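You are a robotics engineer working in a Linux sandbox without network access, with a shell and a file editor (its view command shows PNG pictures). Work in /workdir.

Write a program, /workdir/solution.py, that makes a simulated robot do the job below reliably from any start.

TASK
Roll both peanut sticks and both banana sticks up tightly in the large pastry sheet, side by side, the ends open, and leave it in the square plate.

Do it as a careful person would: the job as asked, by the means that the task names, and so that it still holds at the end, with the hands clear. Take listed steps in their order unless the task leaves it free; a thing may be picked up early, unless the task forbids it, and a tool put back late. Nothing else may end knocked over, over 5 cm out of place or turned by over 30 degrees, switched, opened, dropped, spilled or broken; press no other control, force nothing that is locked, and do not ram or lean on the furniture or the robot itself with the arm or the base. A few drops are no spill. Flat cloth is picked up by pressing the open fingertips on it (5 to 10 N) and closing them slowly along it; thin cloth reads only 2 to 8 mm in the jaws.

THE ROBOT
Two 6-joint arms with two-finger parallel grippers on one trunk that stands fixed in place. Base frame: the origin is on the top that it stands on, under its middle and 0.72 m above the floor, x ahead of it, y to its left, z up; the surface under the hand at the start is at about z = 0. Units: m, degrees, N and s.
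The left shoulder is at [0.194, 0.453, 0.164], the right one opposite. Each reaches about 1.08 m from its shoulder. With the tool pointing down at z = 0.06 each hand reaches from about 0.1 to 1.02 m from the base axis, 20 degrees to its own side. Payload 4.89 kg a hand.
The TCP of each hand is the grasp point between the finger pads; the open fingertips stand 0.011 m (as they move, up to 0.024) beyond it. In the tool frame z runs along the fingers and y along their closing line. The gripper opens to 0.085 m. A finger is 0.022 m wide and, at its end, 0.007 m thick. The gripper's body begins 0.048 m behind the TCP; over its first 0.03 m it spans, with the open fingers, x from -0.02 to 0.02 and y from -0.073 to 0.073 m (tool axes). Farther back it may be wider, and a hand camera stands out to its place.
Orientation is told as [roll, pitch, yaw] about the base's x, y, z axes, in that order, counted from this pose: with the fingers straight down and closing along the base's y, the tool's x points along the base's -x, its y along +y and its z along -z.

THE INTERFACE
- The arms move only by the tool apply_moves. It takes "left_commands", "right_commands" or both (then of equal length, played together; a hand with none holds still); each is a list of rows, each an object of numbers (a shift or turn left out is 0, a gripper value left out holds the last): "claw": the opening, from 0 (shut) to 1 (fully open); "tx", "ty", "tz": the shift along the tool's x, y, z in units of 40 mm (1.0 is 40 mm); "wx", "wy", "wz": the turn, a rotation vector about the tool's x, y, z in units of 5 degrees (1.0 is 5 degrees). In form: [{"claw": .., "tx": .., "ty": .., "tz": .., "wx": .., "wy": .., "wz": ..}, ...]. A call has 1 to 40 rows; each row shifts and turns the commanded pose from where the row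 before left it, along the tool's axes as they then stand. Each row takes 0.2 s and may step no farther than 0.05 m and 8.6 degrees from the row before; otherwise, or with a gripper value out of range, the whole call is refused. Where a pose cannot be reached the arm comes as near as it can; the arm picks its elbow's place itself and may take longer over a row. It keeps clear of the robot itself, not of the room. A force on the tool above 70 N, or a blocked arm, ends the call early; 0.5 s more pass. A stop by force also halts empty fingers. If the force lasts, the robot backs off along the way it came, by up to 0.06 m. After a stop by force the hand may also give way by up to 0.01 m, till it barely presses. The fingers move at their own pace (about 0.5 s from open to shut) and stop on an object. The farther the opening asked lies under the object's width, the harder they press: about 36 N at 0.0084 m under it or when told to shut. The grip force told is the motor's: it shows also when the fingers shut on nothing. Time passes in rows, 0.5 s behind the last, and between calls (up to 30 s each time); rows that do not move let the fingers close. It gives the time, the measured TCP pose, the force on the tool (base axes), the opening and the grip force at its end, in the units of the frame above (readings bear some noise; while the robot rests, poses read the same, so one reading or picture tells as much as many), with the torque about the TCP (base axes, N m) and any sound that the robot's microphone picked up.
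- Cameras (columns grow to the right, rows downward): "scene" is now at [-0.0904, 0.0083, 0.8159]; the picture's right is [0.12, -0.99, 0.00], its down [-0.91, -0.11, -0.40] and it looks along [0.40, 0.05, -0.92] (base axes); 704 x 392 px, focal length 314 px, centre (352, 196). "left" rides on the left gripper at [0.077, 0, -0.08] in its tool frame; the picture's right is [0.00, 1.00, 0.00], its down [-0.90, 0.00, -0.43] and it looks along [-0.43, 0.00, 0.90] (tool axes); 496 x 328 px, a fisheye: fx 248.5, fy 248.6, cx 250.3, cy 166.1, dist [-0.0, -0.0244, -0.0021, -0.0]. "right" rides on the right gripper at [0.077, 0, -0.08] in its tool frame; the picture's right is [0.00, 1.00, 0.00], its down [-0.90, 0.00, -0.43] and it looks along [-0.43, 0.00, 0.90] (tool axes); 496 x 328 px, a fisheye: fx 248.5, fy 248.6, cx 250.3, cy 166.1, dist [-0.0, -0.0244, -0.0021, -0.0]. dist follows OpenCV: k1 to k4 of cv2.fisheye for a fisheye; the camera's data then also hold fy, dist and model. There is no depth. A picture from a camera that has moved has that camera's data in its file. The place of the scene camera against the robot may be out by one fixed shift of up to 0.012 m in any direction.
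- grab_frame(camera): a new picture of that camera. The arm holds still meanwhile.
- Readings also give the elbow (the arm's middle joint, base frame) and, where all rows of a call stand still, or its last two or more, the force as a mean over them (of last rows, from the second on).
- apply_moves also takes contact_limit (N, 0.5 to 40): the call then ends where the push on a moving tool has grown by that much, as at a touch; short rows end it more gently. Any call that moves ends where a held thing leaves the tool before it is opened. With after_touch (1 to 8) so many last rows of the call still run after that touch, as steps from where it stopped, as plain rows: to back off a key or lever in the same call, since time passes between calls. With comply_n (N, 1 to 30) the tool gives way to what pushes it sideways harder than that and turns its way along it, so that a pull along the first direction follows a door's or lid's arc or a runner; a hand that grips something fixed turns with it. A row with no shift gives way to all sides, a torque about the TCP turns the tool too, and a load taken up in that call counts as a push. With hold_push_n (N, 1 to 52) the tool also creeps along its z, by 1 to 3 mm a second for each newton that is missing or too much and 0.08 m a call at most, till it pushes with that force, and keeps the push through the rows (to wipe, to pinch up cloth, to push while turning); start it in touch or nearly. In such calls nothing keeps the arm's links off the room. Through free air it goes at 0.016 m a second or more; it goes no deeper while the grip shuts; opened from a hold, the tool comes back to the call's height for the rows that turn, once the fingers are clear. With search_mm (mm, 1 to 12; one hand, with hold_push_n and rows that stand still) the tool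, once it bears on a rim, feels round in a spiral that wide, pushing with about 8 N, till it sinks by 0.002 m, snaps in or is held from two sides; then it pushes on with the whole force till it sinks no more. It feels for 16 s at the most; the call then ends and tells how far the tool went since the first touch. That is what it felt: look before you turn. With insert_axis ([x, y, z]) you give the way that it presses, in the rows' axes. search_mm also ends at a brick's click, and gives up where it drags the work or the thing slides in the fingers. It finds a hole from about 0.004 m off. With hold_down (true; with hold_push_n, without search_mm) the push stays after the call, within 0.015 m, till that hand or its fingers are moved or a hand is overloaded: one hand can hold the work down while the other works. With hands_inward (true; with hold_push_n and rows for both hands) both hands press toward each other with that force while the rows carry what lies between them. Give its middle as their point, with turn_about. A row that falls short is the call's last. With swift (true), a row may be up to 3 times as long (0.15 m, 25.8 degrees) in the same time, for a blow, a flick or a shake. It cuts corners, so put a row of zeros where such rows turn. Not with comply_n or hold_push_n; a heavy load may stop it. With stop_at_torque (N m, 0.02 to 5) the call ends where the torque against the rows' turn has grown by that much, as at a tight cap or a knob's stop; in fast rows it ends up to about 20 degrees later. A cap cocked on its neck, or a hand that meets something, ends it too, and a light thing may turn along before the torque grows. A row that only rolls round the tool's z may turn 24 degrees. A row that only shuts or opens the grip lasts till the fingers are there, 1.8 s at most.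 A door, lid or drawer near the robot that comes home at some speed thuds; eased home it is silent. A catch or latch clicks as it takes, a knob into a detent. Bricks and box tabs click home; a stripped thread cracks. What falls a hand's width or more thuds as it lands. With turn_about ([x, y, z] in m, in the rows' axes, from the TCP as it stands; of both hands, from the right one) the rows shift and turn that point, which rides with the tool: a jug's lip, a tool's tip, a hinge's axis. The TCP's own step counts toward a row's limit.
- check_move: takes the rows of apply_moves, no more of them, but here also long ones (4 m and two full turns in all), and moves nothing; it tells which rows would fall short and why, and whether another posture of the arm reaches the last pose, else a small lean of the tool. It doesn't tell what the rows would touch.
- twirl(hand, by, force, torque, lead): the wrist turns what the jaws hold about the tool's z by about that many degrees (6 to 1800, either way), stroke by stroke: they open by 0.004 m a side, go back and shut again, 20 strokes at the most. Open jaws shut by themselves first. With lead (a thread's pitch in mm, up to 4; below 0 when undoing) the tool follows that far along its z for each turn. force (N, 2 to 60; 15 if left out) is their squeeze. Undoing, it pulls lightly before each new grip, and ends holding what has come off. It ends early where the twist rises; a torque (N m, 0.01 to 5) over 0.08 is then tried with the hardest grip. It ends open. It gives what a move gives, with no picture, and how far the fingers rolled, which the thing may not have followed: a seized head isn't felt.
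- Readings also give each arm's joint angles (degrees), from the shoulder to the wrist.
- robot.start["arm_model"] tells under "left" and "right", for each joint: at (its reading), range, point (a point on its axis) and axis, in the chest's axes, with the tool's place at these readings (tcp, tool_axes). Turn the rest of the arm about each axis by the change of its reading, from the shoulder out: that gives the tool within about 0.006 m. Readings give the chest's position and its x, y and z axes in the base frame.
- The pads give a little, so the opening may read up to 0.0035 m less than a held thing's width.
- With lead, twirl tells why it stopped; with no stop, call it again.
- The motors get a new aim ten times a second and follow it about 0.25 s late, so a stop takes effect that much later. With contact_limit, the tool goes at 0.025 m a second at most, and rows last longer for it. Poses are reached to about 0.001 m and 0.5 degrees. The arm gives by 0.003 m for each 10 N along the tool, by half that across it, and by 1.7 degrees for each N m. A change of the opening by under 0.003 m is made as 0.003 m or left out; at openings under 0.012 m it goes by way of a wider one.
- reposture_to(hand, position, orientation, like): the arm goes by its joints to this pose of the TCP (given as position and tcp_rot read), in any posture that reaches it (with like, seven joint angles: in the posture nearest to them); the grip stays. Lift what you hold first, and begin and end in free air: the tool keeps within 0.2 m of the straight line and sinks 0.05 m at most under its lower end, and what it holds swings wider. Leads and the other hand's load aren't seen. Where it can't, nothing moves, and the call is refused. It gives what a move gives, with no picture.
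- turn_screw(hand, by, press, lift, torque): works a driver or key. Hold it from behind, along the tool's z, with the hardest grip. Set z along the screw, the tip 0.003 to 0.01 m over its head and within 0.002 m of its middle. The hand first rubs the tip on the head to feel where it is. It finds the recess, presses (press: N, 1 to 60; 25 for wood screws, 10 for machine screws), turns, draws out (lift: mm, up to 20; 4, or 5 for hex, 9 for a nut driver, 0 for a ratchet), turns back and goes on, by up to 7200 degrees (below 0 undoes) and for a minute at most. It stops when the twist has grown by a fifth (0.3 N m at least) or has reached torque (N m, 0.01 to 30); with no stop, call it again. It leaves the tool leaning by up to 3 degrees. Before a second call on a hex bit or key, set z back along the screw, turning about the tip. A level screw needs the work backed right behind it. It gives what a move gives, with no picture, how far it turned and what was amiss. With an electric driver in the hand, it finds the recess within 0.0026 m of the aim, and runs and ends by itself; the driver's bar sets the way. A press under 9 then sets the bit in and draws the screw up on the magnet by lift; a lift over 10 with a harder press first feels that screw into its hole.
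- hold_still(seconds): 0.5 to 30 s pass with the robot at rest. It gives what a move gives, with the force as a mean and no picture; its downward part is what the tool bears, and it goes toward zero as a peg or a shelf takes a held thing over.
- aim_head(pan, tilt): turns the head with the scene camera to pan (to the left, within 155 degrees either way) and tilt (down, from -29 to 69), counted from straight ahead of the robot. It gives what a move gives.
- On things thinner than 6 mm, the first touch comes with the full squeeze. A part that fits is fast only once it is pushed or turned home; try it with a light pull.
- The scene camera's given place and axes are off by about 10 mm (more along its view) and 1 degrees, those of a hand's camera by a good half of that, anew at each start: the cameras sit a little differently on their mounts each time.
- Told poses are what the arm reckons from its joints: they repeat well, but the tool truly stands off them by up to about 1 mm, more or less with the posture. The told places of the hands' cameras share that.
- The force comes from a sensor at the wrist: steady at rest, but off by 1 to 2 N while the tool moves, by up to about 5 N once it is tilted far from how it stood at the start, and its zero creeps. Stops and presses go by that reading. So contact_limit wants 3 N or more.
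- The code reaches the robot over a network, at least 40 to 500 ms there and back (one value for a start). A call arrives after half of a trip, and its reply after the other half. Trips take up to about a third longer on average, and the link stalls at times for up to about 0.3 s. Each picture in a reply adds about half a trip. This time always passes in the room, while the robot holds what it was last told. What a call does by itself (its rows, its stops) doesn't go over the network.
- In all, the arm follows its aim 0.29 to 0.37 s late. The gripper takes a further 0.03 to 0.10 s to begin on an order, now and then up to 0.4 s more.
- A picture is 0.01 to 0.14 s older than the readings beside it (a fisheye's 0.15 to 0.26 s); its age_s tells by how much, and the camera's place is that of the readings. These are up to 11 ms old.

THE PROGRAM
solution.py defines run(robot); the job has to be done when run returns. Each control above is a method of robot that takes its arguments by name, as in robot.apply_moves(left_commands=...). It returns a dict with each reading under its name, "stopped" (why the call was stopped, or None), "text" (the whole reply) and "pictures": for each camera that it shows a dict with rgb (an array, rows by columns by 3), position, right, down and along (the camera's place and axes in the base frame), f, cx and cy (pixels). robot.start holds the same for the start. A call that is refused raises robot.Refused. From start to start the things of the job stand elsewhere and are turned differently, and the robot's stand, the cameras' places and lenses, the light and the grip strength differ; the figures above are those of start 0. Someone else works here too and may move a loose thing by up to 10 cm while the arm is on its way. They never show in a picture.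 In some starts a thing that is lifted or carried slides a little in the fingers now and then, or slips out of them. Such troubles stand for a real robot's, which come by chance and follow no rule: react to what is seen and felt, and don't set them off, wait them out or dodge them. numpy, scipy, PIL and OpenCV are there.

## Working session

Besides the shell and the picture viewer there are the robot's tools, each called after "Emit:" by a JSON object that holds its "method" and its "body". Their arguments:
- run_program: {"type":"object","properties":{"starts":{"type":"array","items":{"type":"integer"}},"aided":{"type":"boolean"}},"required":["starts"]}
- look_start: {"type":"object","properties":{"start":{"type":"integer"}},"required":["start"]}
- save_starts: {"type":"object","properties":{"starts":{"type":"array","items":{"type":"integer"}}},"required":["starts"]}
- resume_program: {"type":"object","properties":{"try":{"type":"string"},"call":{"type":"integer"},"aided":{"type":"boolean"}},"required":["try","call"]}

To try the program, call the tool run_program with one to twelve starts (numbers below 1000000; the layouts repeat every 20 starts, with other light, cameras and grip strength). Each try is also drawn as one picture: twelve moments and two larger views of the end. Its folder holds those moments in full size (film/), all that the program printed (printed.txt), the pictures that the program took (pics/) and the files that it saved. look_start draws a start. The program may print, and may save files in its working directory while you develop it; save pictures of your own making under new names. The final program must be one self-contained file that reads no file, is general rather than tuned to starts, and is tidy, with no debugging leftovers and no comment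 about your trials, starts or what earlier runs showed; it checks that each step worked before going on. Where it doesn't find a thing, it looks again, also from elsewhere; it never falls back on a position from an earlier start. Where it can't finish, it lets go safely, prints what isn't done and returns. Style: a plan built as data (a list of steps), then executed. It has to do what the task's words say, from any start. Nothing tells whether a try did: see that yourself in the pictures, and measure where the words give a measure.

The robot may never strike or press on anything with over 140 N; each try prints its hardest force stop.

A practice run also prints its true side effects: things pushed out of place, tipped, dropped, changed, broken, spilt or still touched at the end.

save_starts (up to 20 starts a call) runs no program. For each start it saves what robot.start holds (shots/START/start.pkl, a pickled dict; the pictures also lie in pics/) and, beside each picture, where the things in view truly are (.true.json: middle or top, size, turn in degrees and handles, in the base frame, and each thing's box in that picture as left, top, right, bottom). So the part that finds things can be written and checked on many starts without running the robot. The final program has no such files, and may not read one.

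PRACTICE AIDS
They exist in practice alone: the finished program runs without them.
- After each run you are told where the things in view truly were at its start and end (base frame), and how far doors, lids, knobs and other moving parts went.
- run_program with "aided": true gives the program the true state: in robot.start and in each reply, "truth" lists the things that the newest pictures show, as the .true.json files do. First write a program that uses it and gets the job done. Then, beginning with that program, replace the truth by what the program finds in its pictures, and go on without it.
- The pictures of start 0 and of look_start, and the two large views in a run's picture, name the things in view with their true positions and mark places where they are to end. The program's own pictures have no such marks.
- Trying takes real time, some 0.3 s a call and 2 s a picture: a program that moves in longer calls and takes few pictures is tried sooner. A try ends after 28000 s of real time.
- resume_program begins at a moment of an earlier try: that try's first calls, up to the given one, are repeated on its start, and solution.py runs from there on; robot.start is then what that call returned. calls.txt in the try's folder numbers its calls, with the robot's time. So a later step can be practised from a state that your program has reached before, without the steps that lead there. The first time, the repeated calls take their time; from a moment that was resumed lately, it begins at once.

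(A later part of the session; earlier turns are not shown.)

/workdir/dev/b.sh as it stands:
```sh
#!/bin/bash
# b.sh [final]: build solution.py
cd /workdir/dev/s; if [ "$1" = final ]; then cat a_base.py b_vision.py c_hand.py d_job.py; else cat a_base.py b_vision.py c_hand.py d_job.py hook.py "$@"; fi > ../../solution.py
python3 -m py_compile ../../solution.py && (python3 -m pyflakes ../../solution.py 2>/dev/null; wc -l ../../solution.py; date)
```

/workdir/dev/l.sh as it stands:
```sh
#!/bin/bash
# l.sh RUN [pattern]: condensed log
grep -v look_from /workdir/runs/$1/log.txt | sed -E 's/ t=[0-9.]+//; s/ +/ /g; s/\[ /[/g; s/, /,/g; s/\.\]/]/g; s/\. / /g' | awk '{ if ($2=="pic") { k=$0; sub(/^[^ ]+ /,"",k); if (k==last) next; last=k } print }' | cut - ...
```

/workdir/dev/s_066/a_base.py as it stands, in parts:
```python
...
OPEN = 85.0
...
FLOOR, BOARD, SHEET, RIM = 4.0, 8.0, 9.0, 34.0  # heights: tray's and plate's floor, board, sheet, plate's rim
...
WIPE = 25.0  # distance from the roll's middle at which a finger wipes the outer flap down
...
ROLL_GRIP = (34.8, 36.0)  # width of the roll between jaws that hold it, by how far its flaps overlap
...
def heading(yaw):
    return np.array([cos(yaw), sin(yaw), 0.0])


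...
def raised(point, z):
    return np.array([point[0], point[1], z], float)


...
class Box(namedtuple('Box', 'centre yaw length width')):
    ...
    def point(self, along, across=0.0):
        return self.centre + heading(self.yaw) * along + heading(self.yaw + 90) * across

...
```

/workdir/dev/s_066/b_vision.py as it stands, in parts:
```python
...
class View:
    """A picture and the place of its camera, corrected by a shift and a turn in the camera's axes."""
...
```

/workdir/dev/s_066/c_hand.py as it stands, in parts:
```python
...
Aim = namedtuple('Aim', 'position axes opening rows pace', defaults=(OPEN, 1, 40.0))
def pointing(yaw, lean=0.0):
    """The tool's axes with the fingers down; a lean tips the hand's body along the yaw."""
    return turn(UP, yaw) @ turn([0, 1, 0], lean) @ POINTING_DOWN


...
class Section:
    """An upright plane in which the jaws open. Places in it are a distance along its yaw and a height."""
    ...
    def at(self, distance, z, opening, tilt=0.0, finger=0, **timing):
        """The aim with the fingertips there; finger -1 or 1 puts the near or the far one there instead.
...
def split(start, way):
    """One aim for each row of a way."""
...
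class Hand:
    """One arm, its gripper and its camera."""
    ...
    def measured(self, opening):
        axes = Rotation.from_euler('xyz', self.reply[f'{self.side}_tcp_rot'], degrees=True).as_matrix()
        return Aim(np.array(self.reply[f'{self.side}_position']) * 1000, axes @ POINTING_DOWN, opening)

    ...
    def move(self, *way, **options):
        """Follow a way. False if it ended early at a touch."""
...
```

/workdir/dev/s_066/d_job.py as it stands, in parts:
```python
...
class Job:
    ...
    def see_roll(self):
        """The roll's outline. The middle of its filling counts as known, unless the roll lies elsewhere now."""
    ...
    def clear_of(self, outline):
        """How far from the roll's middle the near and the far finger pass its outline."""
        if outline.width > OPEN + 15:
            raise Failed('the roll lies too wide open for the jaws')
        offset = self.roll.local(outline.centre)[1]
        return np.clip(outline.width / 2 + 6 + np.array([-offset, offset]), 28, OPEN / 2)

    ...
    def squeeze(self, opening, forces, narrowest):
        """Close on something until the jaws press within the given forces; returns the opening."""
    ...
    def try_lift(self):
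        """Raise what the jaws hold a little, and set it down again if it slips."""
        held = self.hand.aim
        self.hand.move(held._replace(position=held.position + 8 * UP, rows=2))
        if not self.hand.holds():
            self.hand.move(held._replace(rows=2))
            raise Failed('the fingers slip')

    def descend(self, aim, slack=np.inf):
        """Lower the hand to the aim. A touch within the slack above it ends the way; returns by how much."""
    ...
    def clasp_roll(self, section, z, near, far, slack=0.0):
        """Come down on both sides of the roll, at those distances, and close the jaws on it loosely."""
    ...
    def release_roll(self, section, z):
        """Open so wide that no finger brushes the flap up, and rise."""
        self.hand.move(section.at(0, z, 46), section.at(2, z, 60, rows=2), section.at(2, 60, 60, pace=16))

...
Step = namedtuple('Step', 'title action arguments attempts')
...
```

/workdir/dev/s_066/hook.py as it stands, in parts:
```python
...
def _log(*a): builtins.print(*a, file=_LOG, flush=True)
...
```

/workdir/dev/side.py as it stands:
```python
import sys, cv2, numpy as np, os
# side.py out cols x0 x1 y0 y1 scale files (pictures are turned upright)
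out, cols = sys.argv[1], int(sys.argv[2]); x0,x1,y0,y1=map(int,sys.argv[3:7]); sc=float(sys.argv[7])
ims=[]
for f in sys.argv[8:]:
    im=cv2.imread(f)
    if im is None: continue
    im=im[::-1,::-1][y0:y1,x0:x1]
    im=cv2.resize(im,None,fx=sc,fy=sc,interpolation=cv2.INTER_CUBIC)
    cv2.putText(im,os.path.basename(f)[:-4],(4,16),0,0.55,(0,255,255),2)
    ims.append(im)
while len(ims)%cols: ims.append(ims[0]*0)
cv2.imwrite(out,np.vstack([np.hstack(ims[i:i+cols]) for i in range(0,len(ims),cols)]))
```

```bash
cd /workdir/dev && for f in e{5,6,7,8,9,10,11,12,13,14,15,16,17,18,19,20,21,22,23,24,25,26,27,28,29}.py; do echo "--- $f: $(grep -E '^\s*#|\"\"\"' $f | head -4 | cut -c1-130 | tr '\n' '|')"; done; cat e22.py | head -60; cat cam.py | head -30
```

```text
--- e5.py: 
--- e6.py: 
--- e7.py: 
--- e8.py:     # bare board|
--- e9.py: 
--- e10.py: 
--- e11.py: 
--- e12.py: 
--- e13.py: 
--- e14.py: 
--- e15.py: 
--- e16.py: 
--- e17.py:     # turn about the middle of what is left flat|
--- e18.py: 
--- e19.py:     # corner (foot of the wall) is 16 mm to the +s side of the middle, 3 mm under the tips|
--- e20.py: 
--- e21.py: 
--- e22.py:     # ruck across, then the plain scoop|
--- e23.py: 
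--- e24.py: 
--- e25.py: 
--- e26.py: 
--- e27.py: 
--- e28.py: 
--- e29.py: 
def run(robot):
    b = Bot(robot)
    def frame():
        b.pic('left')
        C = np.array(things(b.seen, 'sheet')[0]['own_corners']); o = np.argsort(C[:, 1])
        eA = C[o[:2]].mean(0); eB = C[o[2:]].mean(0); u = eA - eB
        return Plane(eB, np.degrees(np.arctan2(u[1], u[0])), cam=90)
    def look(n):
        b.pic('left', 'l' + n); sheet_info(b, P)
    P = frame()
    for i, (t0, push, w) in enumerate([(-3, 3, 22), (-3, 6, 22), (-1, 3, 22), (-6, 4, 22), (-2, 10, 22)]):
        print('TRIAL', i, t0, push)
        b.go('left', [P.at(-4, 60, t0, w, -1), P.at(-4, 14, t0, w, -1), P.at(-4, 9.5, t0, w, -1, step=0.003)], 'down')
        b.go('left', [dict(n=2)], 'press', hold_push_n=3)
        p, R = b.cmd['left']
        b.go('left', [dict(p=p + P.u * (4 + push + 1) / 1e3, n=4)], 'push', hold_push_n=3)
        look(f'{i}a')
        p, R = b.cmd['left']
        q = p + R[:, 2] * ext(w / 1e3) - rot(P.v, t0) @ P.u * w / 2e3
        s, z = (q - P.o) @ P.u * 1e3, q[2] * 1e3
        print('pad at', s, z)
        b.go('left', [P.at(s + ds, z + dz, t, w, -1, n=1) for ds, dz, t in ((0, 2, t0 - 2), (0.5, 4.5, -10), (1, 7, -17), (2, 9, -23))], 'rise')
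        look(f'{i}b')
        b.go('left', [P.at(s + ds, z + dz, t, w, -1, n=1) for ds, dz, t in ((5, 12, -30), (9, 14, -35))] + [P.at(s + 10, z + 14, -35, x, -1, n=1) for x in (16, 10, 5, 0, 0)], 'shut')
        look(f'{i}c')
        b.go('left', [P.at(s + 10, z + 14, -35, 22, -1, n=2), P.at(-8, z + 8, -25, 22, -1, n=3), P.at(20, 80, 0, 40)], 'reset')
        P = frame(); sheet_info(b, P)
    # ruck across, then the plain scoop
    R = rpy(0, 0, P.yaw)
    q = P.P(0.014, 0.008)
    b.go('left', [tip(q + UP * 0.07, R, 0.05), tip(q + UP * 0.006, R, 0.05, step=0.03), tip(q + UP * 0.0005, R, 0.05, step=0.003)], 'down')
    b.go('left', [dict(n=2)], 'press', hold_push_n=6)
    b.go('left', [dict(w0=0.05, w=0.034, n=4)], 'gather', hold_push_n=6)
    look('5a')
    b.go('left', [tip(q + UP * 0.04, R, 0.034, step=0.02), P.at(-6, 40, -20, 22, -1)], 'up')
    look('5b')
    b.go('left', [P.at(-6, 11, -20, 22, -1, step=0.01)] + [P.at(s, z + 8.5, t, 22, -1, n=n) for s, z, t, n in [(2, 2.4, -20, 3), (2.5, 6, -23, 1), (3.5, 10, -27, 1), (7, 14, -31, 1), (11, 16, -35, 1)]] + [P.at(12, 24, -35, x, -1, n=1) for x in (16, 10, 5, 0, 0)], 'scoop')
    look('5c')
import numpy as np, cv2, pickle
def project(p, X):
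    X = np.asarray(X, float) - np.array(p['position'])
    x = X @ np.array(p['right']); y = X @ np.array(p['down']); z = X @ np.array(p['along'])
    if p.get('dist') is None or p.get('model') != 'fisheye':
        return np.stack([p['cx'] + p['f'] * x / z, p['cy'] + p.get('fy', p['f']) * y / z], -1)
    r = np.hypot(x, y) + 1e-12; t = np.arctan2(r, z); k = p['dist']
    d = t * (1 + k[0] * t**2 + k[1] * t**4 + k[2] * t**6 + k[3] * t**8)
    return np.stack([p['cx'] + p['f'] * d * x / r, p['cy'] + p['fy'] * d * y / r], -1)
def warp(p, o, u, v, s0, s1, t0, t1, px=4):
    S, T = np.meshgrid(np.arange(s0, s1, 1 / px), np.arange(t1, t0, -1 / px))
    X = np.asarray(o) + S[..., None] * np.asarray(u) / 1e3 + T[..., None] * np.asarray(v) / 1e3
    q = project(p, X).astype(np.float32)
    return cv2.remap(p['rgb'], q[..., 0], q[..., 1], cv2.INTER_CUBIC)grep: warning: stray \ before "
grep: warning: stray \ before "
grep: warning: stray \ before "
grep: warning: stray \ before "
grep: warning: stray \ before "
grep: warning: stray \ before "
grep: warning: stray \ before "
grep: warning: stray \ before "
grep: warning: stray \ before "
grep: warning: stray \ before "
grep: warning: stray \ before "
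grep: warning: stray \ before "
grep: warning: stray \ before "
grep: warning: stray \ before "
grep: warning: stray \ before "
grep: warning: stray \ before "
grep: warning: stray \ before "
grep: warning: stray \ before "
grep: warning: stray \ before "
grep: warning: stray \ before "
grep: warning: stray \ before "
grep: warning: stray \ before "
grep: warning: stray \ before "
grep: warning: stray \ before "
grep: warning: stray \ before "
grep: warning: stray \ before "
grep: warning: stray \ before "
grep: warning: stray \ before "
grep: warning: stray \ before "
grep: warning: stray \ before "
grep: warning: stray \ before "
grep: warning: stray \ before "
grep: warning: stray \ before "
grep: warning: stray \ before "
grep: warning: stray \ before "
grep: warning: stray \ before "
grep: warning: stray \ before "
grep: warning: stray \ before "
grep: warning: stray \ before "
grep: warning: stray \ before "
grep: warning: stray \ before "
grep: warning: stray \ before "
grep: warning: stray \ before "
grep: warning: stray \ before "
grep: warning: stray \ before "
grep: warning: stray \ before "
grep: warning: stray \ before "
grep: warning: stray \ before "
grep: warning: stray \ before "
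grep: warning: stray \ before "
grep: warning: stray \ before "
grep: warning: stray \ before "
grep: warning: stray \ before "
grep: warning: stray \ before "
grep: warning: stray \ before "
grep: warning: stray \ before "
grep: warning: stray \ before "
grep: warning: stray \ before "
grep: warning: stray \ before "
grep: warning: stray \ before "
grep: warning: stray \ before "
grep: warning: stray \ before "
grep: warning: stray \ before "
grep: warning: stray \ before "
grep: warning: stray \ before "
grep: warning: stray \ before "
grep: warning: stray \ before "
grep: warning: stray \ before "
grep: warning: stray \ before "
grep: warning: stray \ before "
grep: warning: stray \ before "
grep: warning: stray \ before "
grep: warning: stray \ before "
grep: warning: stray \ before "
grep: warning: stray \ before "
```

```bash
cd /workdir && python3 dev/side.py /tmp/a.png 4 130 370 60 260 1.6 runs/066_*/v*endview.png; python3 dev/side.py /tmp/b.png 4 100 400 60 290 1.25 $(for s in 500 511 617 606 612 514 503 619; do ls runs/066_start$s/v*wind_inner*.png | head -1; done) runs/053_start500/v*wind_inner*.png 
```

```text
(no output)
```

View /tmp/a.png

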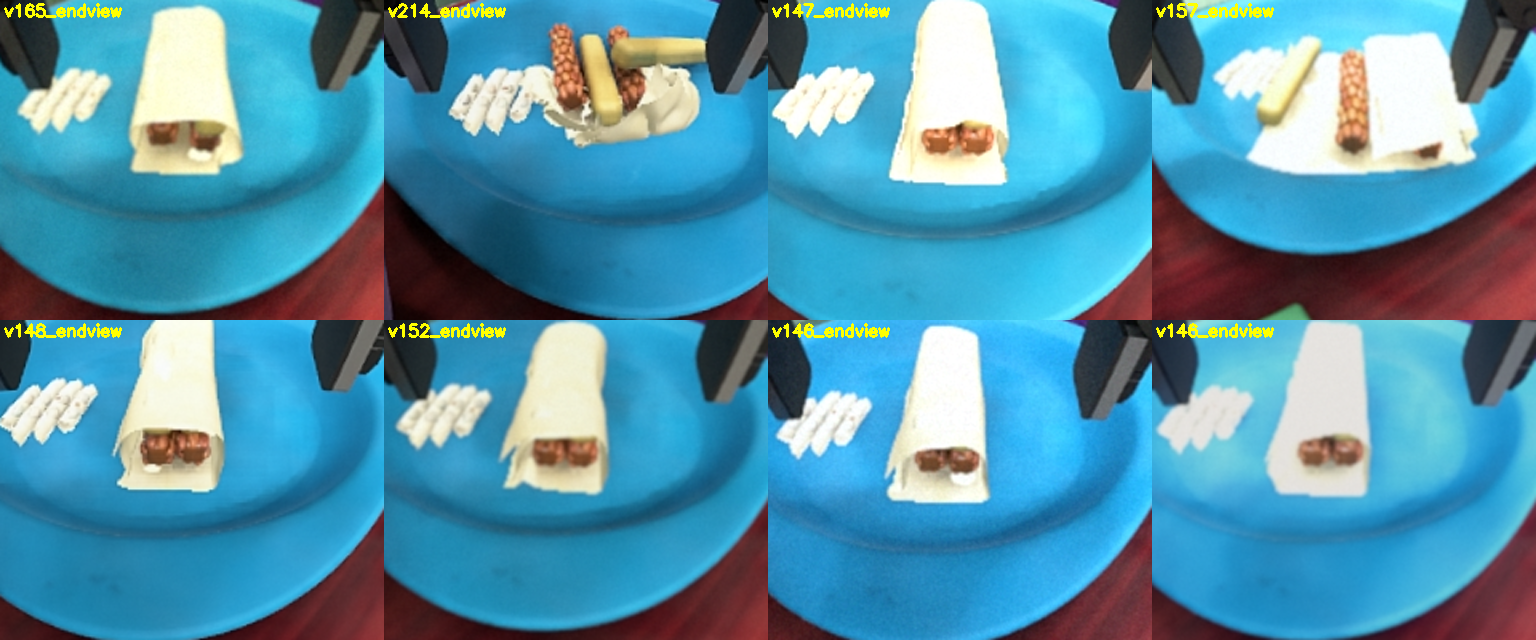

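```bash
cd /workdir && cat > dev/s/x2.py <<'E'

# ---- observer: the right camera films the left hand's work from the roll's far end
_film = {'on': False, 'n': 0, 'right': None}
def _shot(tag):
    job = _job; r = _film['right']
    if r is None: return
    v = View(job.robot.grab_frame(camera='right')['pictures']['right'])
    name = f"f{_film['n']:03d}_{tag}"; _film['n'] += 1
    cv2.imwrite(name + '.png', v.picture['rgb'][:, :, ::-1]); pickle.dump((v.picture, tuple(job.pile), job.robot.truth), open(name + '.pkl', 'wb'))
def _observe(job):
    right = Hand(job.robot, 'right'); right.reply = job.hand.reply; right.aim = right.measured(OPEN)
    right.move(*(Aim([60, -420, 340] + 285 * heading(angle), pointing(-20)) for angle in range(125, 64, -20)), Aim(np.array([280, -190, 340]), pointing(-20)), Aim(np.array([400, -200, 300]), pointing(-20)))
    yaw = job.pile.yaw
    right.move(*(Aim(np.array([400, -200, 300]), pointing(y)) for y in (40, 100, 140, 180 + yaw)))
    job.hand.move(Aim(raised(job.pile.point(0, 120), 170), pointing(yaw)))
    p = job.pile.point(100)
    right.move(Aim(raised(p + [30, 0, 0], 250), pointing(180 + yaw, -20)), Aim(raised(p, 80), pointing(180 + yaw, -20), pace=25))
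    _film['right'] = right
    _shot('start')
_move = Hand.move
def _move2(self, *way, **options):
    who = sys._getframe(1).f_code.co_name
    if self.side == 'left' and _film['right'] and who in ('wind',) and not options:
        steps = split(self.aim, way)
        cuts = [0, 4, 7, 11, len(steps)] if steps[0].opening == 0 else [0, 2, 5, len(steps)]
        for a, b in zip(cuts, cuts[1:]):
            if steps[a:b]: _move(self, *steps[a:b]); _shot(who)
        return True
    r = _move(self, *way, **options)
    if self.side == 'left' and _film['right'] and who in ('shut_on_sheet', 'set_jaws', 'release_roll', 'try_lift', '_hop'): _shot(who)
    return r
Hand.move = _move2
def _hop(job):
    outline = job.see_roll(); hand = job.hand
    section = Section(job.roll.centre, job.roll.yaw + 90)
    near, far = job.clear_of(outline)
    z = job.clasp_roll(section, BOARD + 4, near, WIPE, 12)
    opening = job.squeeze(max(ROLL_GRIP) - 5 / job.stiffness, (3.2, 8.8), 30)
    job.try_lift()
    hand.move(section.at(0, 40, opening, rows=3), section.at(40, 40, opening), section.at(-40, 40, opening, rows=2), section.at(0, 40, opening))
    job.descend(section.at(0, z, opening))
    job.release_roll(section, z)
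def _soft(f):
    def g(job):
        try: f(job)
        except Failed as e: _log('!! soft', e); _shot('failed'); raise
    g.__name__ = f.__name__
    return g
_t = [s.title for s in PLAN]
PLAN = PLAN[:_t.index('wind the inner flap round the sticks')] + [Step('observe', _observe, (), 1)] + [s._replace(attempts=2) for s in PLAN[_t.index('wind the inner flap round the sticks'):_t.index('find room in the plate')] if 'both' not in s.title] + [Step('hop', _hop, (), 1)]
E
dev/b.sh x2.py
```

```text
1288 ../../solution.py
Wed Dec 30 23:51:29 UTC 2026
```

Emit:
{"method": "run_program", "body": {"starts": [500,511,617,514,612,606], "aided": true}}

```text
start 500: the program ran to its end; ended at 224 s after 213 calls; force stops 0; side effects: none; picture: runs/067_start500/film.png
truly, at the start (base frame, m): plate top [0.43, -0.151, 0.004], turned 90.0 degrees; large pastry sheet middle [0.181, 0.062, 0.008], its own corners [[0.075, 0.112, 0.008], [0.091, -0.012, 0.008], [0.287, 0.012, 0.008], [0.272, 0.136, 0.008]], 100% lying open; peanut stick middle [0.193, 0.344, 0.012], turned 0.0 degrees; peanut stick middle [0.193, 0.303, 0.012], turned 0.0 degrees; banana stick middle [0.193, 0.262, 0.012], turned 0.0 degrees; banana stick middle [0.193, 0.221, 0.012], turned 0.0 degrees; wide bowl middle [0.412, 0.073, 0.041], turned 90.0 degrees; pastry wrapper middle [0.433, 0.06, 0.011], its own corners [[0.46, 0.041, 0.022], [0.446, 0.085, 0.009], [0.405, 0.077, 0.008], [0.416, 0.039, 0.01]], 100% lying open; pastry wrapper middle [0.448, 0.088, 0.01], its own corners [[0.467, 0.068, 0.02], [0.458, 0.111, 0.027], [0.431, 0.107, 0.004], [0.431, 0.062, 0.004]], 93% lying open; pastry wrapper middle [0.43, 0.066, 0.009], its own corners [[0.464, 0.048, 0.023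], [0.443, 0.091, 0.008], [0.398, 0.084, 0.006], [0.412, 0.042, 0.008]], 100% lying open; pastry wrapper middle [0.434, 0.073, 0.008], its own corners [[0.467, 0.057, 0.022], [0.449, 0.096, 0.011], [0.402, 0.088, 0.006], [0.414, 0.049, 0.008]], 100% lying open; pastry wrapper middle [0.419, 0.066, 0.01], its own corners [[0.455, 0.062, 0.014], [0.427, 0.097, 0.006], [0.385, 0.071, 0.006], [0.407, 0.034, 0.01]], 100% lying open; pastry wrapper middle [0.425, 0.049, 0.008], its own corners [[0.449, 0.033, 0.019], [0.451, 0.071, 0.006], [0.395, 0.065, 0.005], [0.404, 0.028, 0.01]], 100% lying open; pastry wrapper middle [0.412, 0.064, 0.01], its own corners [[0.441, 0.054, 0.012], [0.425, 0.09, 0.008], [0.386, 0.077, 0.006], [0.403, 0.034, 0.01]], 100% lying open; pastry wrapper middle [0.431, 0.077, 0.007], its own corners [[0.466, 0.066, 0.02], [0.445, 0.106, 0.012], [0.395, 0.085, 0.005], [0.413, 0.05, 0.008]], 100% lying open; pastry wrapper middle [0.416, 0.053, 0.009], its own corners [[0.444, 0.036, 0.015], [0.437, 0.075, 0.008], [0.389, 0.069, 0.005], [0.393, 0.031, 0.01]], 100% lying open
truly, at the end (base frame, m): plate top [0.43, -0.151, 0.004], turned 90.0 degrees; large pastry sheet middle [0.185, 0.025, 0.02], its own corners [[0.234, 0.028, 0.02], [0.137, 0.015, 0.021], [0.135, -0.057, 0.007], [0.258, -0.038, 0.008]], 61% lying open; peanut stick middle [0.179, 0.054, 0.017], turned 8.0 degrees; peanut stick middle [0.182, 0.037, 0.017], turned 8.0 degrees; banana stick middle [0.179, 0.054, 0.033], turned 8.0 degrees; banana stick middle [0.182, 0.037, 0.033], turned 8.0 degrees; rolling board middle [0.181, 0.062, 0.004], turned -83.0 degrees; wide bowl middle [0.412, 0.073, 0.041], turned 90.0 degrees; pastry wrapper middle [0.408, 0.061, 0.006], its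 own corners [[0.411, 0.033, 0.009], [0.435, 0.065, 0.006], [0.406, 0.089, 0.004], [0.38, 0.057, 0.004]], 100% lying open; pastry wrapper middle [0.412, 0.064, 0.01], its own corners [[0.441, 0.054, 0.012], [0.425, 0.09, 0.008], [0.386, 0.077, 0.006], [0.403, 0.034, 0.01]], 100% lying open; pastry wrapper middle [0.412, 0.068, 0.009], its own corners [[0.437, 0.051, 0.011], [0.434, 0.094, 0.006], [0.389, 0.082, 0.006], [0.387, 0.043, 0.006]], 100% lying open; pastry wrapper middle [0.416, 0.053, 0.009], its own corners [[0.444, 0.036, 0.015], [0.437, 0.075, 0.008], [0.389, 0.069, 0.005], [0.393, 0.031, 0.01]], 100% lying open; pastry wrapper middle [0.414, 0.044, 0.006], its own corners [[0.435, 0.035, 0.007], [0.416, 0.072, 0.004], [0.392, 0.052, 0.004], [0.411, 0.019, 0.019]], 100% lying open; pastry wrapper middle [0.419, 0.066, 0.01], its own corners [[0.455, 0.062, 0.014], [0.427, 0.097, 0.006], [0.385, 0.071, 0.006], [0.407, 0.034, 0.01]], 100% lying open; pastry wrapper middle [0.419, 0.049, 0.006], its own corners [[0.426, 0.025, 0.014], [0.445, 0.051, 0.005], [0.414, 0.078, 0.004], [0.391, 0.045, 0.005]], 100% lying open; pastry wrapper middle [0.424, 0.051, 0.006], its own corners [[0.438, 0.029, 0.015], [0.451, 0.065, 0.005], [0.41, 0.076, 0.005], [0.398, 0.037, 0.006]], 100% lying open
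Could not crimp a lip into the hanging end: the lip did not stay up.
Could not wind the outer flap round them: the sheet's end is not to be seen.
Could not wind the outer flap round them: the sheet's end is not to be seen.
Not done: wind the outer flap round them; tighten the roll; hop.

start 511: the program ran to its end; ended at 169 s after 168 calls; force stops 0; side effects: none; picture: runs/067_start511/film.png
truly, at the start (base frame, m): plate top [0.48, -0.151, 0.004], turned 90.0 degrees; large pastry sheet middle [0.243, 0.052, 0.008], its own corners [[0.146, 0.118, 0.008], [0.142, -0.007, 0.008], [0.34, -0.014, 0.008], [0.344, 0.111, 0.008]], 100% lying open; peanut stick middle [0.243, 0.344, 0.012], turned 0.0 degrees; peanut stick middle [0.243, 0.303, 0.012], turned 0.0 degrees; banana stick middle [0.243, 0.262, 0.012], turned 0.0 degrees; banana stick middle [0.243, 0.221, 0.012], turned 0.0 degrees; wide bowl middle [0.462, 0.073, 0.041], turned 90.0 degrees; pastry wrapper middle [0.462, 0.064, 0.01], its own corners [[0.491, 0.054, 0.012], [0.475, 0.09, 0.008], [0.436, 0.077, 0.006], [0.453, 0.034, 0.01]], 100% lying open; pastry wrapper middle [0.469, 0.066, 0.01], its own corners [[0.505, 0.062, 0.014], [0.477, 0.097, 0.006], [0.435, 0.071, 0.006], [0.457, 0.034, 0.01]], 100% lying open; pastry wrapper middle [0.483, 0.06, 0.011], its own corners [[0.51, 0.041, 0.022], [0.496, 0.085, 0.009], [0.455, 0.077, 0.008], [0.466, 0.039, 0.01]], 100% lying open; pastry wrapper middle [0.498, 0.088, 0.01], its own corners [[0.517, 0.068, 0.02], [0.508, 0.111, 0.027], [0.481, 0.107, 0.004], [0.481, 0.062, 0.004]], 93% lying open; pastry wrapper middle [0.462, 0.068, 0.009], its own corners [[0.487, 0.051, 0.011], [0.484, 0.094, 0.006], [0.439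, 0.082, 0.006], [0.437, 0.043, 0.006]], 100% lying open; pastry wrapper middle [0.48, 0.066, 0.009], its own corners [[0.514, 0.048, 0.023], [0.493, 0.091, 0.008], [0.448, 0.084, 0.006], [0.462, 0.042, 0.008]], 100% lying open; pastry wrapper middle [0.484, 0.073, 0.008], its own corners [[0.517, 0.057, 0.022], [0.499, 0.096, 0.011], [0.452, 0.088, 0.006], [0.464, 0.049, 0.008]], 100% lying open; pastry wrapper middle [0.481, 0.077, 0.007], its own corners [[0.516, 0.066, 0.02], [0.495, 0.106, 0.012], [0.445, 0.085, 0.005], [0.463, 0.05, 0.008]], 100% lying open; pastry wrapper middle [0.466, 0.053, 0.009], its own corners [[0.494, 0.036, 0.015], [0.487, 0.075, 0.008], [0.439, 0.069, 0.005], [0.443, 0.031, 0.01]], 100% lying open
truly, at the end (base frame, m): plate top [0.48, -0.151, 0.004], turned 90.0 degrees; large pastry sheet middle [0.243, 0.023, 0.017], its own corners [[0.302, 0.03, 0.021], [0.183, 0.039, 0.019], [0.178, -0.056, 0.008], [0.303, -0.06, 0.008]], 68% lying open; peanut stick middle [0.244, 0.06, 0.018], turned -3.0 degrees; peanut stick middle [0.243, 0.043, 0.017], turned -3.0 degrees; banana stick middle [0.244, 0.053, 0.033], turned -3.0 degrees; banana stick middle [0.244, 0.023, 0.017], turned 0.0 degrees; wide bowl middle [0.462, 0.073, 0.041], turned 90.0 degrees; rolling board middle [0.243, 0.052, 0.004], turned -92.0 degrees; pastry wrapper middle [0.458, 0.061, 0.006], its own corners [[0.461, 0.033, 0.009], [0.485, 0.065, 0.006], [0.456, 0.089, 0.004], [0.43, 0.057, 0.004]], 100% lying open; pastry wrapper middle [0.462, 0.064, 0.01], its own corners [[0.491, 0.054, 0.012], [0.475, 0.09, 0.008], [0.436, 0.077, 0.006], [0.453, 0.034, 0.01]], 100% lying open; pastry wrapper middle [0.462, 0.068, 0.009], its own corners [[0.487, 0.051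, 0.011], [0.484, 0.094, 0.006], [0.439, 0.082, 0.006], [0.437, 0.043, 0.006]], 100% lying open; pastry wrapper middle [0.464, 0.044, 0.006], its own corners [[0.485, 0.035, 0.007], [0.466, 0.072, 0.004], [0.442, 0.052, 0.004], [0.461, 0.019, 0.019]], 100% lying open; pastry wrapper middle [0.466, 0.053, 0.009], its own corners [[0.494, 0.036, 0.015], [0.487, 0.075, 0.008], [0.439, 0.069, 0.005], [0.443, 0.031, 0.01]], 100% lying open; pastry wrapper middle [0.469, 0.066, 0.01], its own corners [[0.505, 0.062, 0.014], [0.477, 0.097, 0.006], [0.435, 0.071, 0.006], [0.457, 0.034, 0.01]], 100% lying open; pastry wrapper middle [0.469, 0.049, 0.006], its own corners [[0.476, 0.025, 0.014], [0.495, 0.051, 0.005], [0.464, 0.078, 0.004], [0.441, 0.045, 0.005]], 100% lying open; pastry wrapper middle [0.474, 0.051, 0.006], its own corners [[0.488, 0.029, 0.015], [0.501, 0.065, 0.005], [0.46, 0.076, 0.005], [0.448, 0.037, 0.006]], 100% lying open
Could not wind the outer flap round them: the sheet's end is not to be seen.
Could not wind the outer flap round them: the sheet's end is not to be seen.
Not done: wind the outer flap round them; tighten the roll; hop.

start 617: the program ran to its end; ended at 154 s after 162 calls; force stops 0; side effects: none; picture: runs/067_start617/film.png
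truly, at the start (base frame, m): plate top [0.48, -0.201, 0.004], turned 90.0 degrees; large pastry sheet middle [0.249, 0.003, 0.008], its own corners [[0.152, 0.07, 0.008], [0.147, -0.055, 0.008], [0.345, -0.063, 0.008], [0.35, 0.062, 0.008]], 100% lying open; peanut stick middle [0.243, 0.294, 0.012], turned 0.0 degrees; peanut stick middle [0.243, 0.253, 0.012], turned 0.0 degrees; banana stick middle [0.243, 0.212, 0.012], turned 0.0 degrees; banana stick middle [0.243, 0.171, 0.012], turned 0.0 degrees; wide bowl middle [0.462, 0.023, 0.041], turned 90.0 degrees; pastry wrapper middle [0.462, 0.014, 0.01], its own corners [[0.491, 0.004, 0.012], [0.475, 0.04, 0.008], [0.436, 0.027, 0.006], [0.453, -0.016, 0.01]], 100% lying open; pastry wrapper middle [0.469, 0.016, 0.01], its own corners [[0.505, 0.012, 0.014], [0.477, 0.047, 0.006], [0.435, 0.021, 0.006], [0.457, -0.016, 0.01]], 100% lying open; pastry wrapper middle [0.466, 0.003, 0.009], its own corners [[0.494, -0.014, 0.015], [0.487, 0.025, 0.008], [0.439, 0.019, 0.005], [0.443, -0.019, 0.01]], 100% lying open; pastry wrapper middle [0.483, 0.01, 0.011], its own corners [[0.51, -0.009, 0.022], [0.496, 0.035, 0.009], [0.455, 0.027, 0.008], [0.466, -0.011, 0.01]], 100% lying open; pastry wrapper middle [0.48, 0.016, 0.009], its own corners [[0.514, -0.002, 0.023], [0.493, 0.041, 0.008], [0.448, 0.034, 0.006], [0.462, -0.008, 0.008]], 100% lying open; pastry wrapper middle [0.464, -0.006, 0.006], its own corners [[0.485, -0.015, 0.007], [0.466, 0.022, 0.004], [0.442, 0.002, 0.004], [0.461, -0.031, 0.019]], 100% lying open; pastry wrapper middle [0.475, -0.001, 0.008], its own corners [[0.499, -0.017, 0.019], [0.501, 0.021, 0.006], [0.445, 0.015, 0.005], [0.454, -0.022, 0.01]], 100% lying open; pastry wrapper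 middle [0.484, 0.023, 0.008], its own corners [[0.517, 0.007, 0.022], [0.499, 0.046, 0.011], [0.452, 0.038, 0.006], [0.464, -0.001, 0.008]], 100% lying open; pastry wrapper middle [0.481, 0.027, 0.007], its own corners [[0.516, 0.016, 0.02], [0.495, 0.056, 0.012], [0.445, 0.035, 0.005], [0.463, 0.0, 0.008]], 100% lying open
truly, at the end (base frame, m): plate top [0.48, -0.201, 0.004], turned 90.0 degrees; large pastry sheet middle [0.248, -0.028, 0.018], its own corners [[0.308, -0.027, 0.038], [0.188, -0.021, 0.038], [0.182, -0.107, 0.007], [0.307, -0.112, 0.007]], 68% lying open; peanut stick middle [0.249, 0.008, 0.017], turned -3.0 degrees; peanut stick middle [0.248, -0.013, 0.017], turned -3.0 degrees; banana stick middle [0.249, 0.007, 0.033], turned -3.0 degrees; banana stick middle [0.248, -0.013, 0.033], turned -2.0 degrees; wide bowl middle [0.462, 0.023, 0.041], turned 90.0 degrees; rolling board middle [0.249, 0.003, 0.004], turned -92.0 degrees; pastry wrapper middle [0.458, 0.011, 0.006], its own corners [[0.461, -0.017, 0.009], [0.485, 0.015, 0.006], [0.456, 0.039, 0.004], [0.43, 0.007, 0.004]], 100% lying open; pastry wrapper middle [0.462, 0.014, 0.01], its own corners [[0.491, 0.004, 0.012], [0.475, 0.04, 0.008], [0.436, 0.027, 0.006], [0.453, -0.016, 0.01]], 100% lying open; pastry wrapper middle [0.462, 0.018, 0.009], its own corners [[0.487, 0.001, 0.011], [0.484, 0.044, 0.006], [0.439, 0.032, 0.006], [0.437, -0.007, 0.006]], 100% lying open; pastry wrapper middle [0.464, -0.006, 0.006], its own corners [[0.485, -0.015, 0.007], [0.466, 0.022, 0.004], [0.442, 0.002, 0.004], [0.461, -0.031, 0.019]], 100% lying open; pastry wrapper middle [0.466, 0.003, 0.009], its own corners [[0.494, -0.014, 0.015], [0.487, 0.025, 0.008], [0.439, 0.019, 0.005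], [0.443, -0.019, 0.01]], 100% lying open; pastry wrapper middle [0.469, 0.016, 0.01], its own corners [[0.505, 0.012, 0.014], [0.477, 0.047, 0.006], [0.435, 0.021, 0.006], [0.457, -0.016, 0.01]], 100% lying open; pastry wrapper middle [0.469, -0.001, 0.006], its own corners [[0.476, -0.025, 0.014], [0.495, 0.001, 0.005], [0.464, 0.028, 0.004], [0.441, -0.005, 0.005]], 100% lying open; pastry wrapper middle [0.474, 0.001, 0.006], its own corners [[0.488, -0.021, 0.015], [0.501, 0.015, 0.005], [0.46, 0.026, 0.005], [0.448, -0.013, 0.006]], 100% lying open
Could not wind the outer flap round them: the sheet's end is not to be seen.
Could not wind the outer flap round them: the sheet's end is not to be seen.
Not done: wind the outer flap round them; tighten the roll; hop.

start 514: the program ran to its end; ended at 173 s after 128 calls; force stops 0; side effects: none; picture: runs/067_start514/film.png
truly, at the start (base frame, m): plate top [0.43, -0.251, 0.004], turned 90.0 degrees; large pastry sheet middle [0.203, -0.035, 0.008], its own corners [[0.104, 0.028, 0.008], [0.103, -0.097, 0.008], [0.301, -0.098, 0.008], [0.302, 0.027, 0.008]], 100% lying open; peanut stick middle [0.193, 0.244, 0.012], turned 0.0 degrees; peanut stick middle [0.193, 0.203, 0.012], turned 0.0 degrees; banana stick middle [0.193, 0.162, 0.012], turned 0.0 degrees; banana stick middle [0.193, 0.121, 0.012], turned 0.0 degrees; peanut roll middle [0.569, -0.019, 0.009], turned 106.0 degrees; container lid middle [0.586, -0.013, 0.003], turned 88.0 degrees; wide bowl middle [0.412, -0.027, 0.041], turned 90.0 degrees; pastry wrapper middle [0.448, -0.012, 0.01], its own corners [[0.467, -0.032, 0.02], [0.458, 0.011, 0.027], [0.431, 0.007, 0.004], [0.431, -0.038, 0.004]], 93% lying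 open; pastry wrapper middle [0.433, -0.04, 0.011], its own corners [[0.46, -0.059, 0.022], [0.446, -0.015, 0.009], [0.405, -0.023, 0.008], [0.416, -0.061, 0.01]], 100% lying open; pastry wrapper middle [0.434, -0.027, 0.008], its own corners [[0.467, -0.043, 0.022], [0.449, -0.004, 0.011], [0.402, -0.012, 0.006], [0.414, -0.051, 0.008]], 100% lying open; pastry wrapper middle [0.43, -0.034, 0.009], its own corners [[0.464, -0.052, 0.023], [0.443, -0.009, 0.008], [0.398, -0.016, 0.006], [0.412, -0.058, 0.008]], 100% lying open; pastry wrapper middle [0.431, -0.023, 0.007], its own corners [[0.466, -0.034, 0.02], [0.445, 0.006, 0.012], [0.395, -0.015, 0.005], [0.413, -0.05, 0.008]], 100% lying open; pastry wrapper middle [0.425, -0.051, 0.008], its own corners [[0.449, -0.067, 0.019], [0.451, -0.029, 0.006], [0.395, -0.035, 0.005], [0.404, -0.072, 0.01]], 100% lying open; pastry wrapper middle [0.419, -0.034, 0.01], its own corners [[0.455, -0.038, 0.014], [0.427, -0.003, 0.006], [0.385, -0.029, 0.006], [0.407, -0.066, 0.01]], 100% lying open
truly, at the end (base frame, m): plate top [0.43, -0.251, 0.004], turned 90.0 degrees; large pastry sheet middle [0.208, -0.049, 0.009], its own corners [[0.265, 0.047, 0.025], [0.148, 0.039, 0.03], [0.148, -0.15, 0.007], [0.273, -0.146, 0.008]], 97% lying open; peanut stick middle [0.193, 0.244, 0.012], turned 0.0 degrees; peanut stick middle [0.193, 0.203, 0.012], turned 0.0 degrees; banana stick middle [0.193, 0.162, 0.012], turned 0.0 degrees; banana stick middle [0.193, 0.121, 0.012], turned 0.0 degrees; ribbed bowl middle [0.42, 0.129, 0.041], turned 90.0 degrees; peanut middle [0.463, 0.141, 0.024], turned -72.0 degrees; peanut middle [0.465, 0.128, 0.023], turned -69.0 degrees; peanut middle [0.465, 0.118, 0.023], turned 113.0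 degrees; peanut middle [0.452, 0.106, 0.023], turned 48.0 degrees; peanut middle [0.443, 0.126, 0.021], turned 139.0 degrees; peanut middle [0.461, 0.104, 0.022], turned 83.0 degrees; peanut middle [0.432, 0.124, 0.022], turned 52.0 degrees; peanut middle [0.442, 0.098, 0.021], turned 97.0 degrees; peanut middle [0.431, 0.097, 0.022], turned 148.0 degrees
Could not lay the peanut sticks on the sheet: a peanut stick is not to be seen.
Could not lay the peanut sticks on the sheet: a peanut stick is not to be seen.
Could not lay the peanut sticks on the sheet: a peanut stick is not to be seen.
Could not lay the peanut sticks on the sheet: a peanut stick is not to be seen.
Not done: lay the peanut sticks on the sheet; lay the banana sticks on them; observe; wind the inner flap round the sticks; wind the outer flap round them; tighten the roll; hop.

start 612: the program ran to its end; ended at 183 s after 198 calls; force stops 0; side effects: none; picture: runs/067_start612/film.png
truly, at the start (base frame, m): plate top [0.485, -0.203, 0.004], turned 90.0 degrees; large pastry sheet middle [0.269, 0.002, 0.008], its own corners [[0.171, 0.066, 0.008], [0.169, -0.059, 0.008], [0.367, -0.062, 0.008], [0.369, 0.063, 0.008]], 100% lying open; peanut stick middle [0.243, 0.294, 0.012], turned 0.0 degrees; peanut stick middle [0.243, 0.253, 0.012], turned 0.0 degrees; banana stick middle [0.243, 0.212, 0.012], turned 0.0 degrees; banana stick middle [0.243, 0.171, 0.012], turned 0.0 degrees; wide bowl middle [0.462, 0.023, 0.041], turned 90.0 degrees; pastry wrapper middle [0.483, 0.01, 0.011], its own corners [[0.51, -0.009, 0.022], [0.496, 0.035, 0.009], [0.455, 0.027, 0.008], [0.466, -0.011, 0.01]], 100% lying open; pastry wrapper middle [0.462, 0.014, 0.01], its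 own corners [[0.491, 0.004, 0.012], [0.475, 0.04, 0.008], [0.436, 0.027, 0.006], [0.453, -0.016, 0.01]], 100% lying open; pastry wrapper middle [0.469, 0.016, 0.01], its own corners [[0.505, 0.012, 0.014], [0.477, 0.047, 0.006], [0.435, 0.021, 0.006], [0.457, -0.016, 0.01]], 100% lying open; pastry wrapper middle [0.466, 0.003, 0.009], its own corners [[0.494, -0.014, 0.015], [0.487, 0.025, 0.008], [0.439, 0.019, 0.005], [0.443, -0.019, 0.01]], 100% lying open; pastry wrapper middle [0.48, 0.016, 0.009], its own corners [[0.514, -0.002, 0.023], [0.493, 0.041, 0.008], [0.448, 0.034, 0.006], [0.462, -0.008, 0.008]], 100% lying open; pastry wrapper middle [0.462, 0.018, 0.009], its own corners [[0.487, 0.001, 0.011], [0.484, 0.044, 0.006], [0.439, 0.032, 0.006], [0.437, -0.007, 0.006]], 100% lying open; pastry wrapper middle [0.475, -0.001, 0.008], its own corners [[0.499, -0.017, 0.019], [0.501, 0.021, 0.006], [0.445, 0.015, 0.005], [0.454, -0.022, 0.01]], 100% lying open; pastry wrapper middle [0.484, 0.023, 0.008], its own corners [[0.517, 0.007, 0.022], [0.499, 0.046, 0.011], [0.452, 0.038, 0.006], [0.464, -0.001, 0.008]], 100% lying open; pastry wrapper middle [0.498, 0.038, 0.01], its own corners [[0.517, 0.018, 0.02], [0.508, 0.061, 0.027], [0.481, 0.057, 0.004], [0.481, 0.012, 0.004]], 93% lying open
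truly, at the end (base frame, m): plate top [0.485, -0.203, 0.004], turned 90.0 degrees; large pastry sheet middle [0.269, -0.03, 0.018], its own corners [[0.329, -0.028, 0.037], [0.209, -0.027, 0.038], [0.206, -0.11, 0.007], [0.331, -0.11, 0.008]], 67% lying open; wide bowl middle [0.462, 0.023, 0.041], turned 90.0 degrees; pastry wrapper middle [0.458, 0.011, 0.006], its own corners [[0.461, -0.017, 0.009], [0.485, 0.015, 0.006], [0.456, 0.039, 0.004], [0.43, 0.007, 0.004]], 100% lying open; pastry wrapper middle [0.462, 0.014, 0.01], its own corners [[0.491, 0.004, 0.012], [0.475, 0.04, 0.008], [0.436, 0.027, 0.006], [0.453, -0.016, 0.01]], 100% lying open; pastry wrapper middle [0.462, 0.018, 0.009], its own corners [[0.487, 0.001, 0.011], [0.484, 0.044, 0.006], [0.439, 0.032, 0.006], [0.437, -0.007, 0.006]], 100% lying open; pastry wrapper middle [0.464, -0.006, 0.006], its own corners [[0.485, -0.015, 0.007], [0.466, 0.022, 0.004], [0.442, 0.002, 0.004], [0.461, -0.031, 0.019]], 100% lying open; pastry wrapper middle [0.466, 0.003, 0.009], its own corners [[0.494, -0.014, 0.015], [0.487, 0.025, 0.008], [0.439, 0.019, 0.005], [0.443, -0.019, 0.01]], 100% lying open; pastry wrapper middle [0.469, 0.016, 0.01], its own corners [[0.505, 0.012, 0.014], [0.477, 0.047, 0.006], [0.435, 0.021, 0.006], [0.457, -0.016, 0.01]], 100% lying open; pastry wrapper middle [0.469, -0.001, 0.006], its own corners [[0.476, -0.025, 0.014], [0.495, 0.001, 0.005], [0.464, 0.028, 0.004], [0.441, -0.005, 0.005]], 100% lying open; rolling board middle [0.269, 0.002, 0.004], turned -91.0 degrees; pastry wrapper middle [0.475, -0.001, 0.008], its own corners [[0.499, -0.017, 0.019], [0.501, 0.021, 0.006], [0.445, 0.015, 0.005], [0.454, -0.022, 0.01]], 100% lying open; pastry wrapper middle [0.474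, 0.001, 0.006], its own corners [[0.488, -0.021, 0.015], [0.501, 0.015, 0.005], [0.46, 0.026, 0.005], [0.448, -0.013, 0.006]], 100% lying open; pastry wrapper middle [0.48, 0.016, 0.009], its own corners [[0.514, -0.002, 0.023], [0.493, 0.041, 0.008], [0.448, 0.034, 0.006], [0.462, -0.008, 0.008]], 100% lying open; pastry wrapper middle [0.483, 0.01, 0.011], its own corners [[0.51, -0.009, 0.022], [0.496, 0.035, 0.009], [0.455, 0.027, 0.008], [0.466, -0.011, 0.01]], 100% lying open; pastry wrapper middle [0.481, 0.027, 0.007], its own corners [[0.516, 0.016, 0.02], [0.495, 0.056, 0.012], [0.445, 0.035, 0.005], [0.463, 0.0, 0.008]], 100% lying open
Could not wind the inner flap round the sticks: a pose was out of reach.
Could not wind the outer flap round them: the sheet's end is not to be seen.
Could not wind the outer flap round them: the sheet's end is not to be seen.
Not done: wind the outer flap round them; tighten the roll; hop.

start 606: the program ran to its end; ended at 172 s after 136 calls; force stops 0; side effects: none; picture: runs/067_start606/film.png
truly, at the start (base frame, m): plate top [0.48, -0.201, 0.004], turned 90.0 degrees; large pastry sheet middle [0.244, 0.005, 0.008], its own corners [[0.154, 0.081, 0.008], [0.137, -0.043, 0.008], [0.333, -0.071, 0.008], [0.35, 0.053, 0.008]], 100% lying open; peanut stick middle [0.243, 0.294, 0.012], turned 0.0 degrees; peanut stick middle [0.243, 0.253, 0.012], turned 0.0 degrees; banana stick middle [0.243, 0.212, 0.012], turned 0.0 degrees; banana stick middle [0.243, 0.171, 0.012], turned 0.0 degrees; wide bowl middle [0.462, 0.023, 0.041], turned 90.0 degrees; pastry wrapper middle [0.498, 0.038, 0.01], its own corners [[0.517, 0.018, 0.02], [0.508, 0.061, 0.027], [0.481, 0.057, 0.004],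 [0.481, 0.012, 0.004]], 93% lying open; pastry wrapper middle [0.462, 0.014, 0.01], its own corners [[0.491, 0.004, 0.012], [0.475, 0.04, 0.008], [0.436, 0.027, 0.006], [0.453, -0.016, 0.01]], 100% lying open; pastry wrapper middle [0.469, 0.016, 0.01], its own corners [[0.505, 0.012, 0.014], [0.477, 0.047, 0.006], [0.435, 0.021, 0.006], [0.457, -0.016, 0.01]], 100% lying open; pastry wrapper middle [0.483, 0.01, 0.011], its own corners [[0.51, -0.009, 0.022], [0.496, 0.035, 0.009], [0.455, 0.027, 0.008], [0.466, -0.011, 0.01]], 100% lying open; pastry wrapper middle [0.462, 0.018, 0.009], its own corners [[0.487, 0.001, 0.011], [0.484, 0.044, 0.006], [0.439, 0.032, 0.006], [0.437, -0.007, 0.006]], 100% lying open; pastry wrapper middle [0.48, 0.016, 0.009], its own corners [[0.514, -0.002, 0.023], [0.493, 0.041, 0.008], [0.448, 0.034, 0.006], [0.462, -0.008, 0.008]], 100% lying open; pastry wrapper middle [0.484, 0.023, 0.008], its own corners [[0.517, 0.007, 0.022], [0.499, 0.046, 0.011], [0.452, 0.038, 0.006], [0.464, -0.001, 0.008]], 100% lying open; pastry wrapper middle [0.481, 0.027, 0.007], its own corners [[0.516, 0.016, 0.02], [0.495, 0.056, 0.012], [0.445, 0.035, 0.005], [0.463, 0.0, 0.008]], 100% lying open; pastry wrapper middle [0.466, 0.003, 0.009], its own corners [[0.494, -0.014, 0.015], [0.487, 0.025, 0.008], [0.439, 0.019, 0.005], [0.443, -0.019, 0.01]], 100% lying open
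truly, at the end (base frame, m): plate top [0.48, -0.201, 0.004], turned 90.0 degrees; large pastry sheet middle [0.239, -0.022, 0.019], its own corners [[0.294, -0.031, 0.036], [0.218, 0.042, 0.065], [0.167, -0.096, 0.008], [0.291, -0.111, 0.008]], 69% lying open; peanut stick middle [0.243, 0.009, 0.017], turned -8.0 degrees; peanut stick middle [0.241, -0.008, 0.017], turned -7.0 degrees; banana stick middle [0.242, 0.009, 0.033], turned -7.0 degrees; banana stick middle [0.24, -0.007, 0.033], turned -7.0 degrees; rolling board middle [0.244, 0.005, 0.004], turned -98.0 degrees; wide bowl middle [0.462, 0.023, 0.041], turned 90.0 degrees; pastry wrapper middle [0.458, 0.011, 0.006], its own corners [[0.461, -0.017, 0.009], [0.485, 0.015, 0.006], [0.456, 0.039, 0.004], [0.43, 0.007, 0.004]], 100% lying open; pastry wrapper middle [0.462, 0.014, 0.01], its own corners [[0.491, 0.004, 0.012], [0.475, 0.04, 0.008], [0.436, 0.027, 0.006], [0.453, -0.016, 0.01]], 100% lying open; pastry wrapper middle [0.462, 0.018, 0.009], its own corners [[0.487, 0.001, 0.011], [0.484, 0.044, 0.006], [0.439, 0.032, 0.006], [0.437, -0.007, 0.006]], 100% lying open; pastry wrapper middle [0.464, -0.006, 0.006], its own corners [[0.485, -0.015, 0.007], [0.466, 0.022, 0.004], [0.442, 0.002, 0.004], [0.461, -0.031, 0.019]], 100% lying open; pastry wrapper middle [0.466, 0.003, 0.009], its own corners [[0.494, -0.014, 0.015], [0.487, 0.025, 0.008], [0.439, 0.019, 0.005], [0.443, -0.019, 0.01]], 100% lying open; pastry wrapper middle [0.469, -0.001, 0.006], its own corners [[0.476, -0.025, 0.014], [0.495, 0.001, 0.005], [0.464, 0.028, 0.004], [0.441, -0.005, 0.005]], 100% lying open; pastry wrapper middle [0.469, 0.016, 0.01], its own corners [[0.505, 0.012, 0.014], [0.477, 0.047, 0.006], [0.435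, 0.021, 0.006], [0.457, -0.016, 0.01]], 100% lying open; pastry wrapper middle [0.474, 0.001, 0.006], its own corners [[0.488, -0.021, 0.015], [0.501, 0.015, 0.005], [0.46, 0.026, 0.005], [0.448, -0.013, 0.006]], 100% lying open
Could not wind the outer flap round them: a pose was out of reach.
Could not wind the outer flap round them: a pose was out of reach.
Not done: wind the outer flap round them; tighten the roll; hop.
```

```bash
cd /workdir; dev/l.sh 067_start514 200 | sed -n '/== find the sticks/,$p' | grep -v "drag\|check<" | grep "seen\|places\|==\|!!" | head -20; ls runs/067_start511/f*.png | tr '\n' ' '; python3 dev/side.py /tmp/a.png 5 150 350 40 200 1.9 runs/067_start511/f0*.png runs/067_start617/f0*.png
```

```text
== find the sticks call 18
 places {'banana': array([194.3,140.5,4 ]),'peanut': array([450.4,131.7,4 ])}
== lay the sheet across the board call 24
 seen the spread sheet [B(203.0,-35.1,8 y-0.5 202.9x199.0) B(202.4,-34.9,8 y-0.5 204.0x123.6) False]
 seen the spread sheet [B(203.1,-35.2,8 y-0.5 202.9x199.0) B(205.2,-48.2,8 y272.0 197.9x123.6) False]
== crimp a lip into the hanging end call 33
 seen the spread sheet [B(202.7,-35.3,8 y-0.3 202.9x199.0) B(204.9,-44.1,8 y272.0 189.6x123.4) True]
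== turn the sheet round call 40
 seen the spread sheet [B(203.3,-35.4,8 y-0.4 202.9x199.0) B(205.3,-44.0,8 y272.0 189.5x123.6) True]
 seen the spread sheet [B(203.1,-35.3,8 y-0.4 202.9x199.0) B(208.8,-54.7,8 y91.2 189.1x123.8) True]
 seen the spread sheet [B(202.8,-35.2,8 y-0.4 202.9x199.0) B(208.3,-53.9,8 y91.3 188.9x123.3) True]
== lay the peanut sticks on the sheet call 55
!! Could not lay the peanut sticks on the sheet: a peanut stick is not to be seen.
 seen the spread sheet [B(203.2,-35.1,8 y-0.4 202.9x199.0) B(208.6,-54.2,8 y91.5 188.6x123.5) True]
!! Could not lay the peanut sticks on the sheet: a peanut stick is not to be seen.
 seen the spread sheet [B(203.2,-35.1,8 y-0.4 202.9x199.0) B(208.8,-54.0,8 y91.2 188.6x123.3) True]
!! Could not lay the peanut sticks on the sheet: a peanut stick is not to be seen.
 seen the spread sheet [B(203.1,-35.2,8 y-0.4 202.9x199.0) B(208.9,-54.5,8 y91.0 189.2x123.8) True]
!! Could not lay the peanut sticks on the sheet: a peanut stick is not to be seen.
!! Not done: lay the peanut sticks on the sheet; lay the banana sticks on them; observe; wind the inner flap round the sticks; wind the outer flap round them; tighten the roll; hop.
runs/067_start511/f000_start.png runs/067_start511/f001_shut_on_sheet.png runs/067_start511/f002_wind.png runs/067_start511/f003_wind.png runs/067_start511/f004_wind.png runs/067_start511/f005_wind.png runs/067_start511/f006_wind.png runs/067_start511/f007_wind.png runs/067_start511/f008_wind.png runs/067_start511/film.png 
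```

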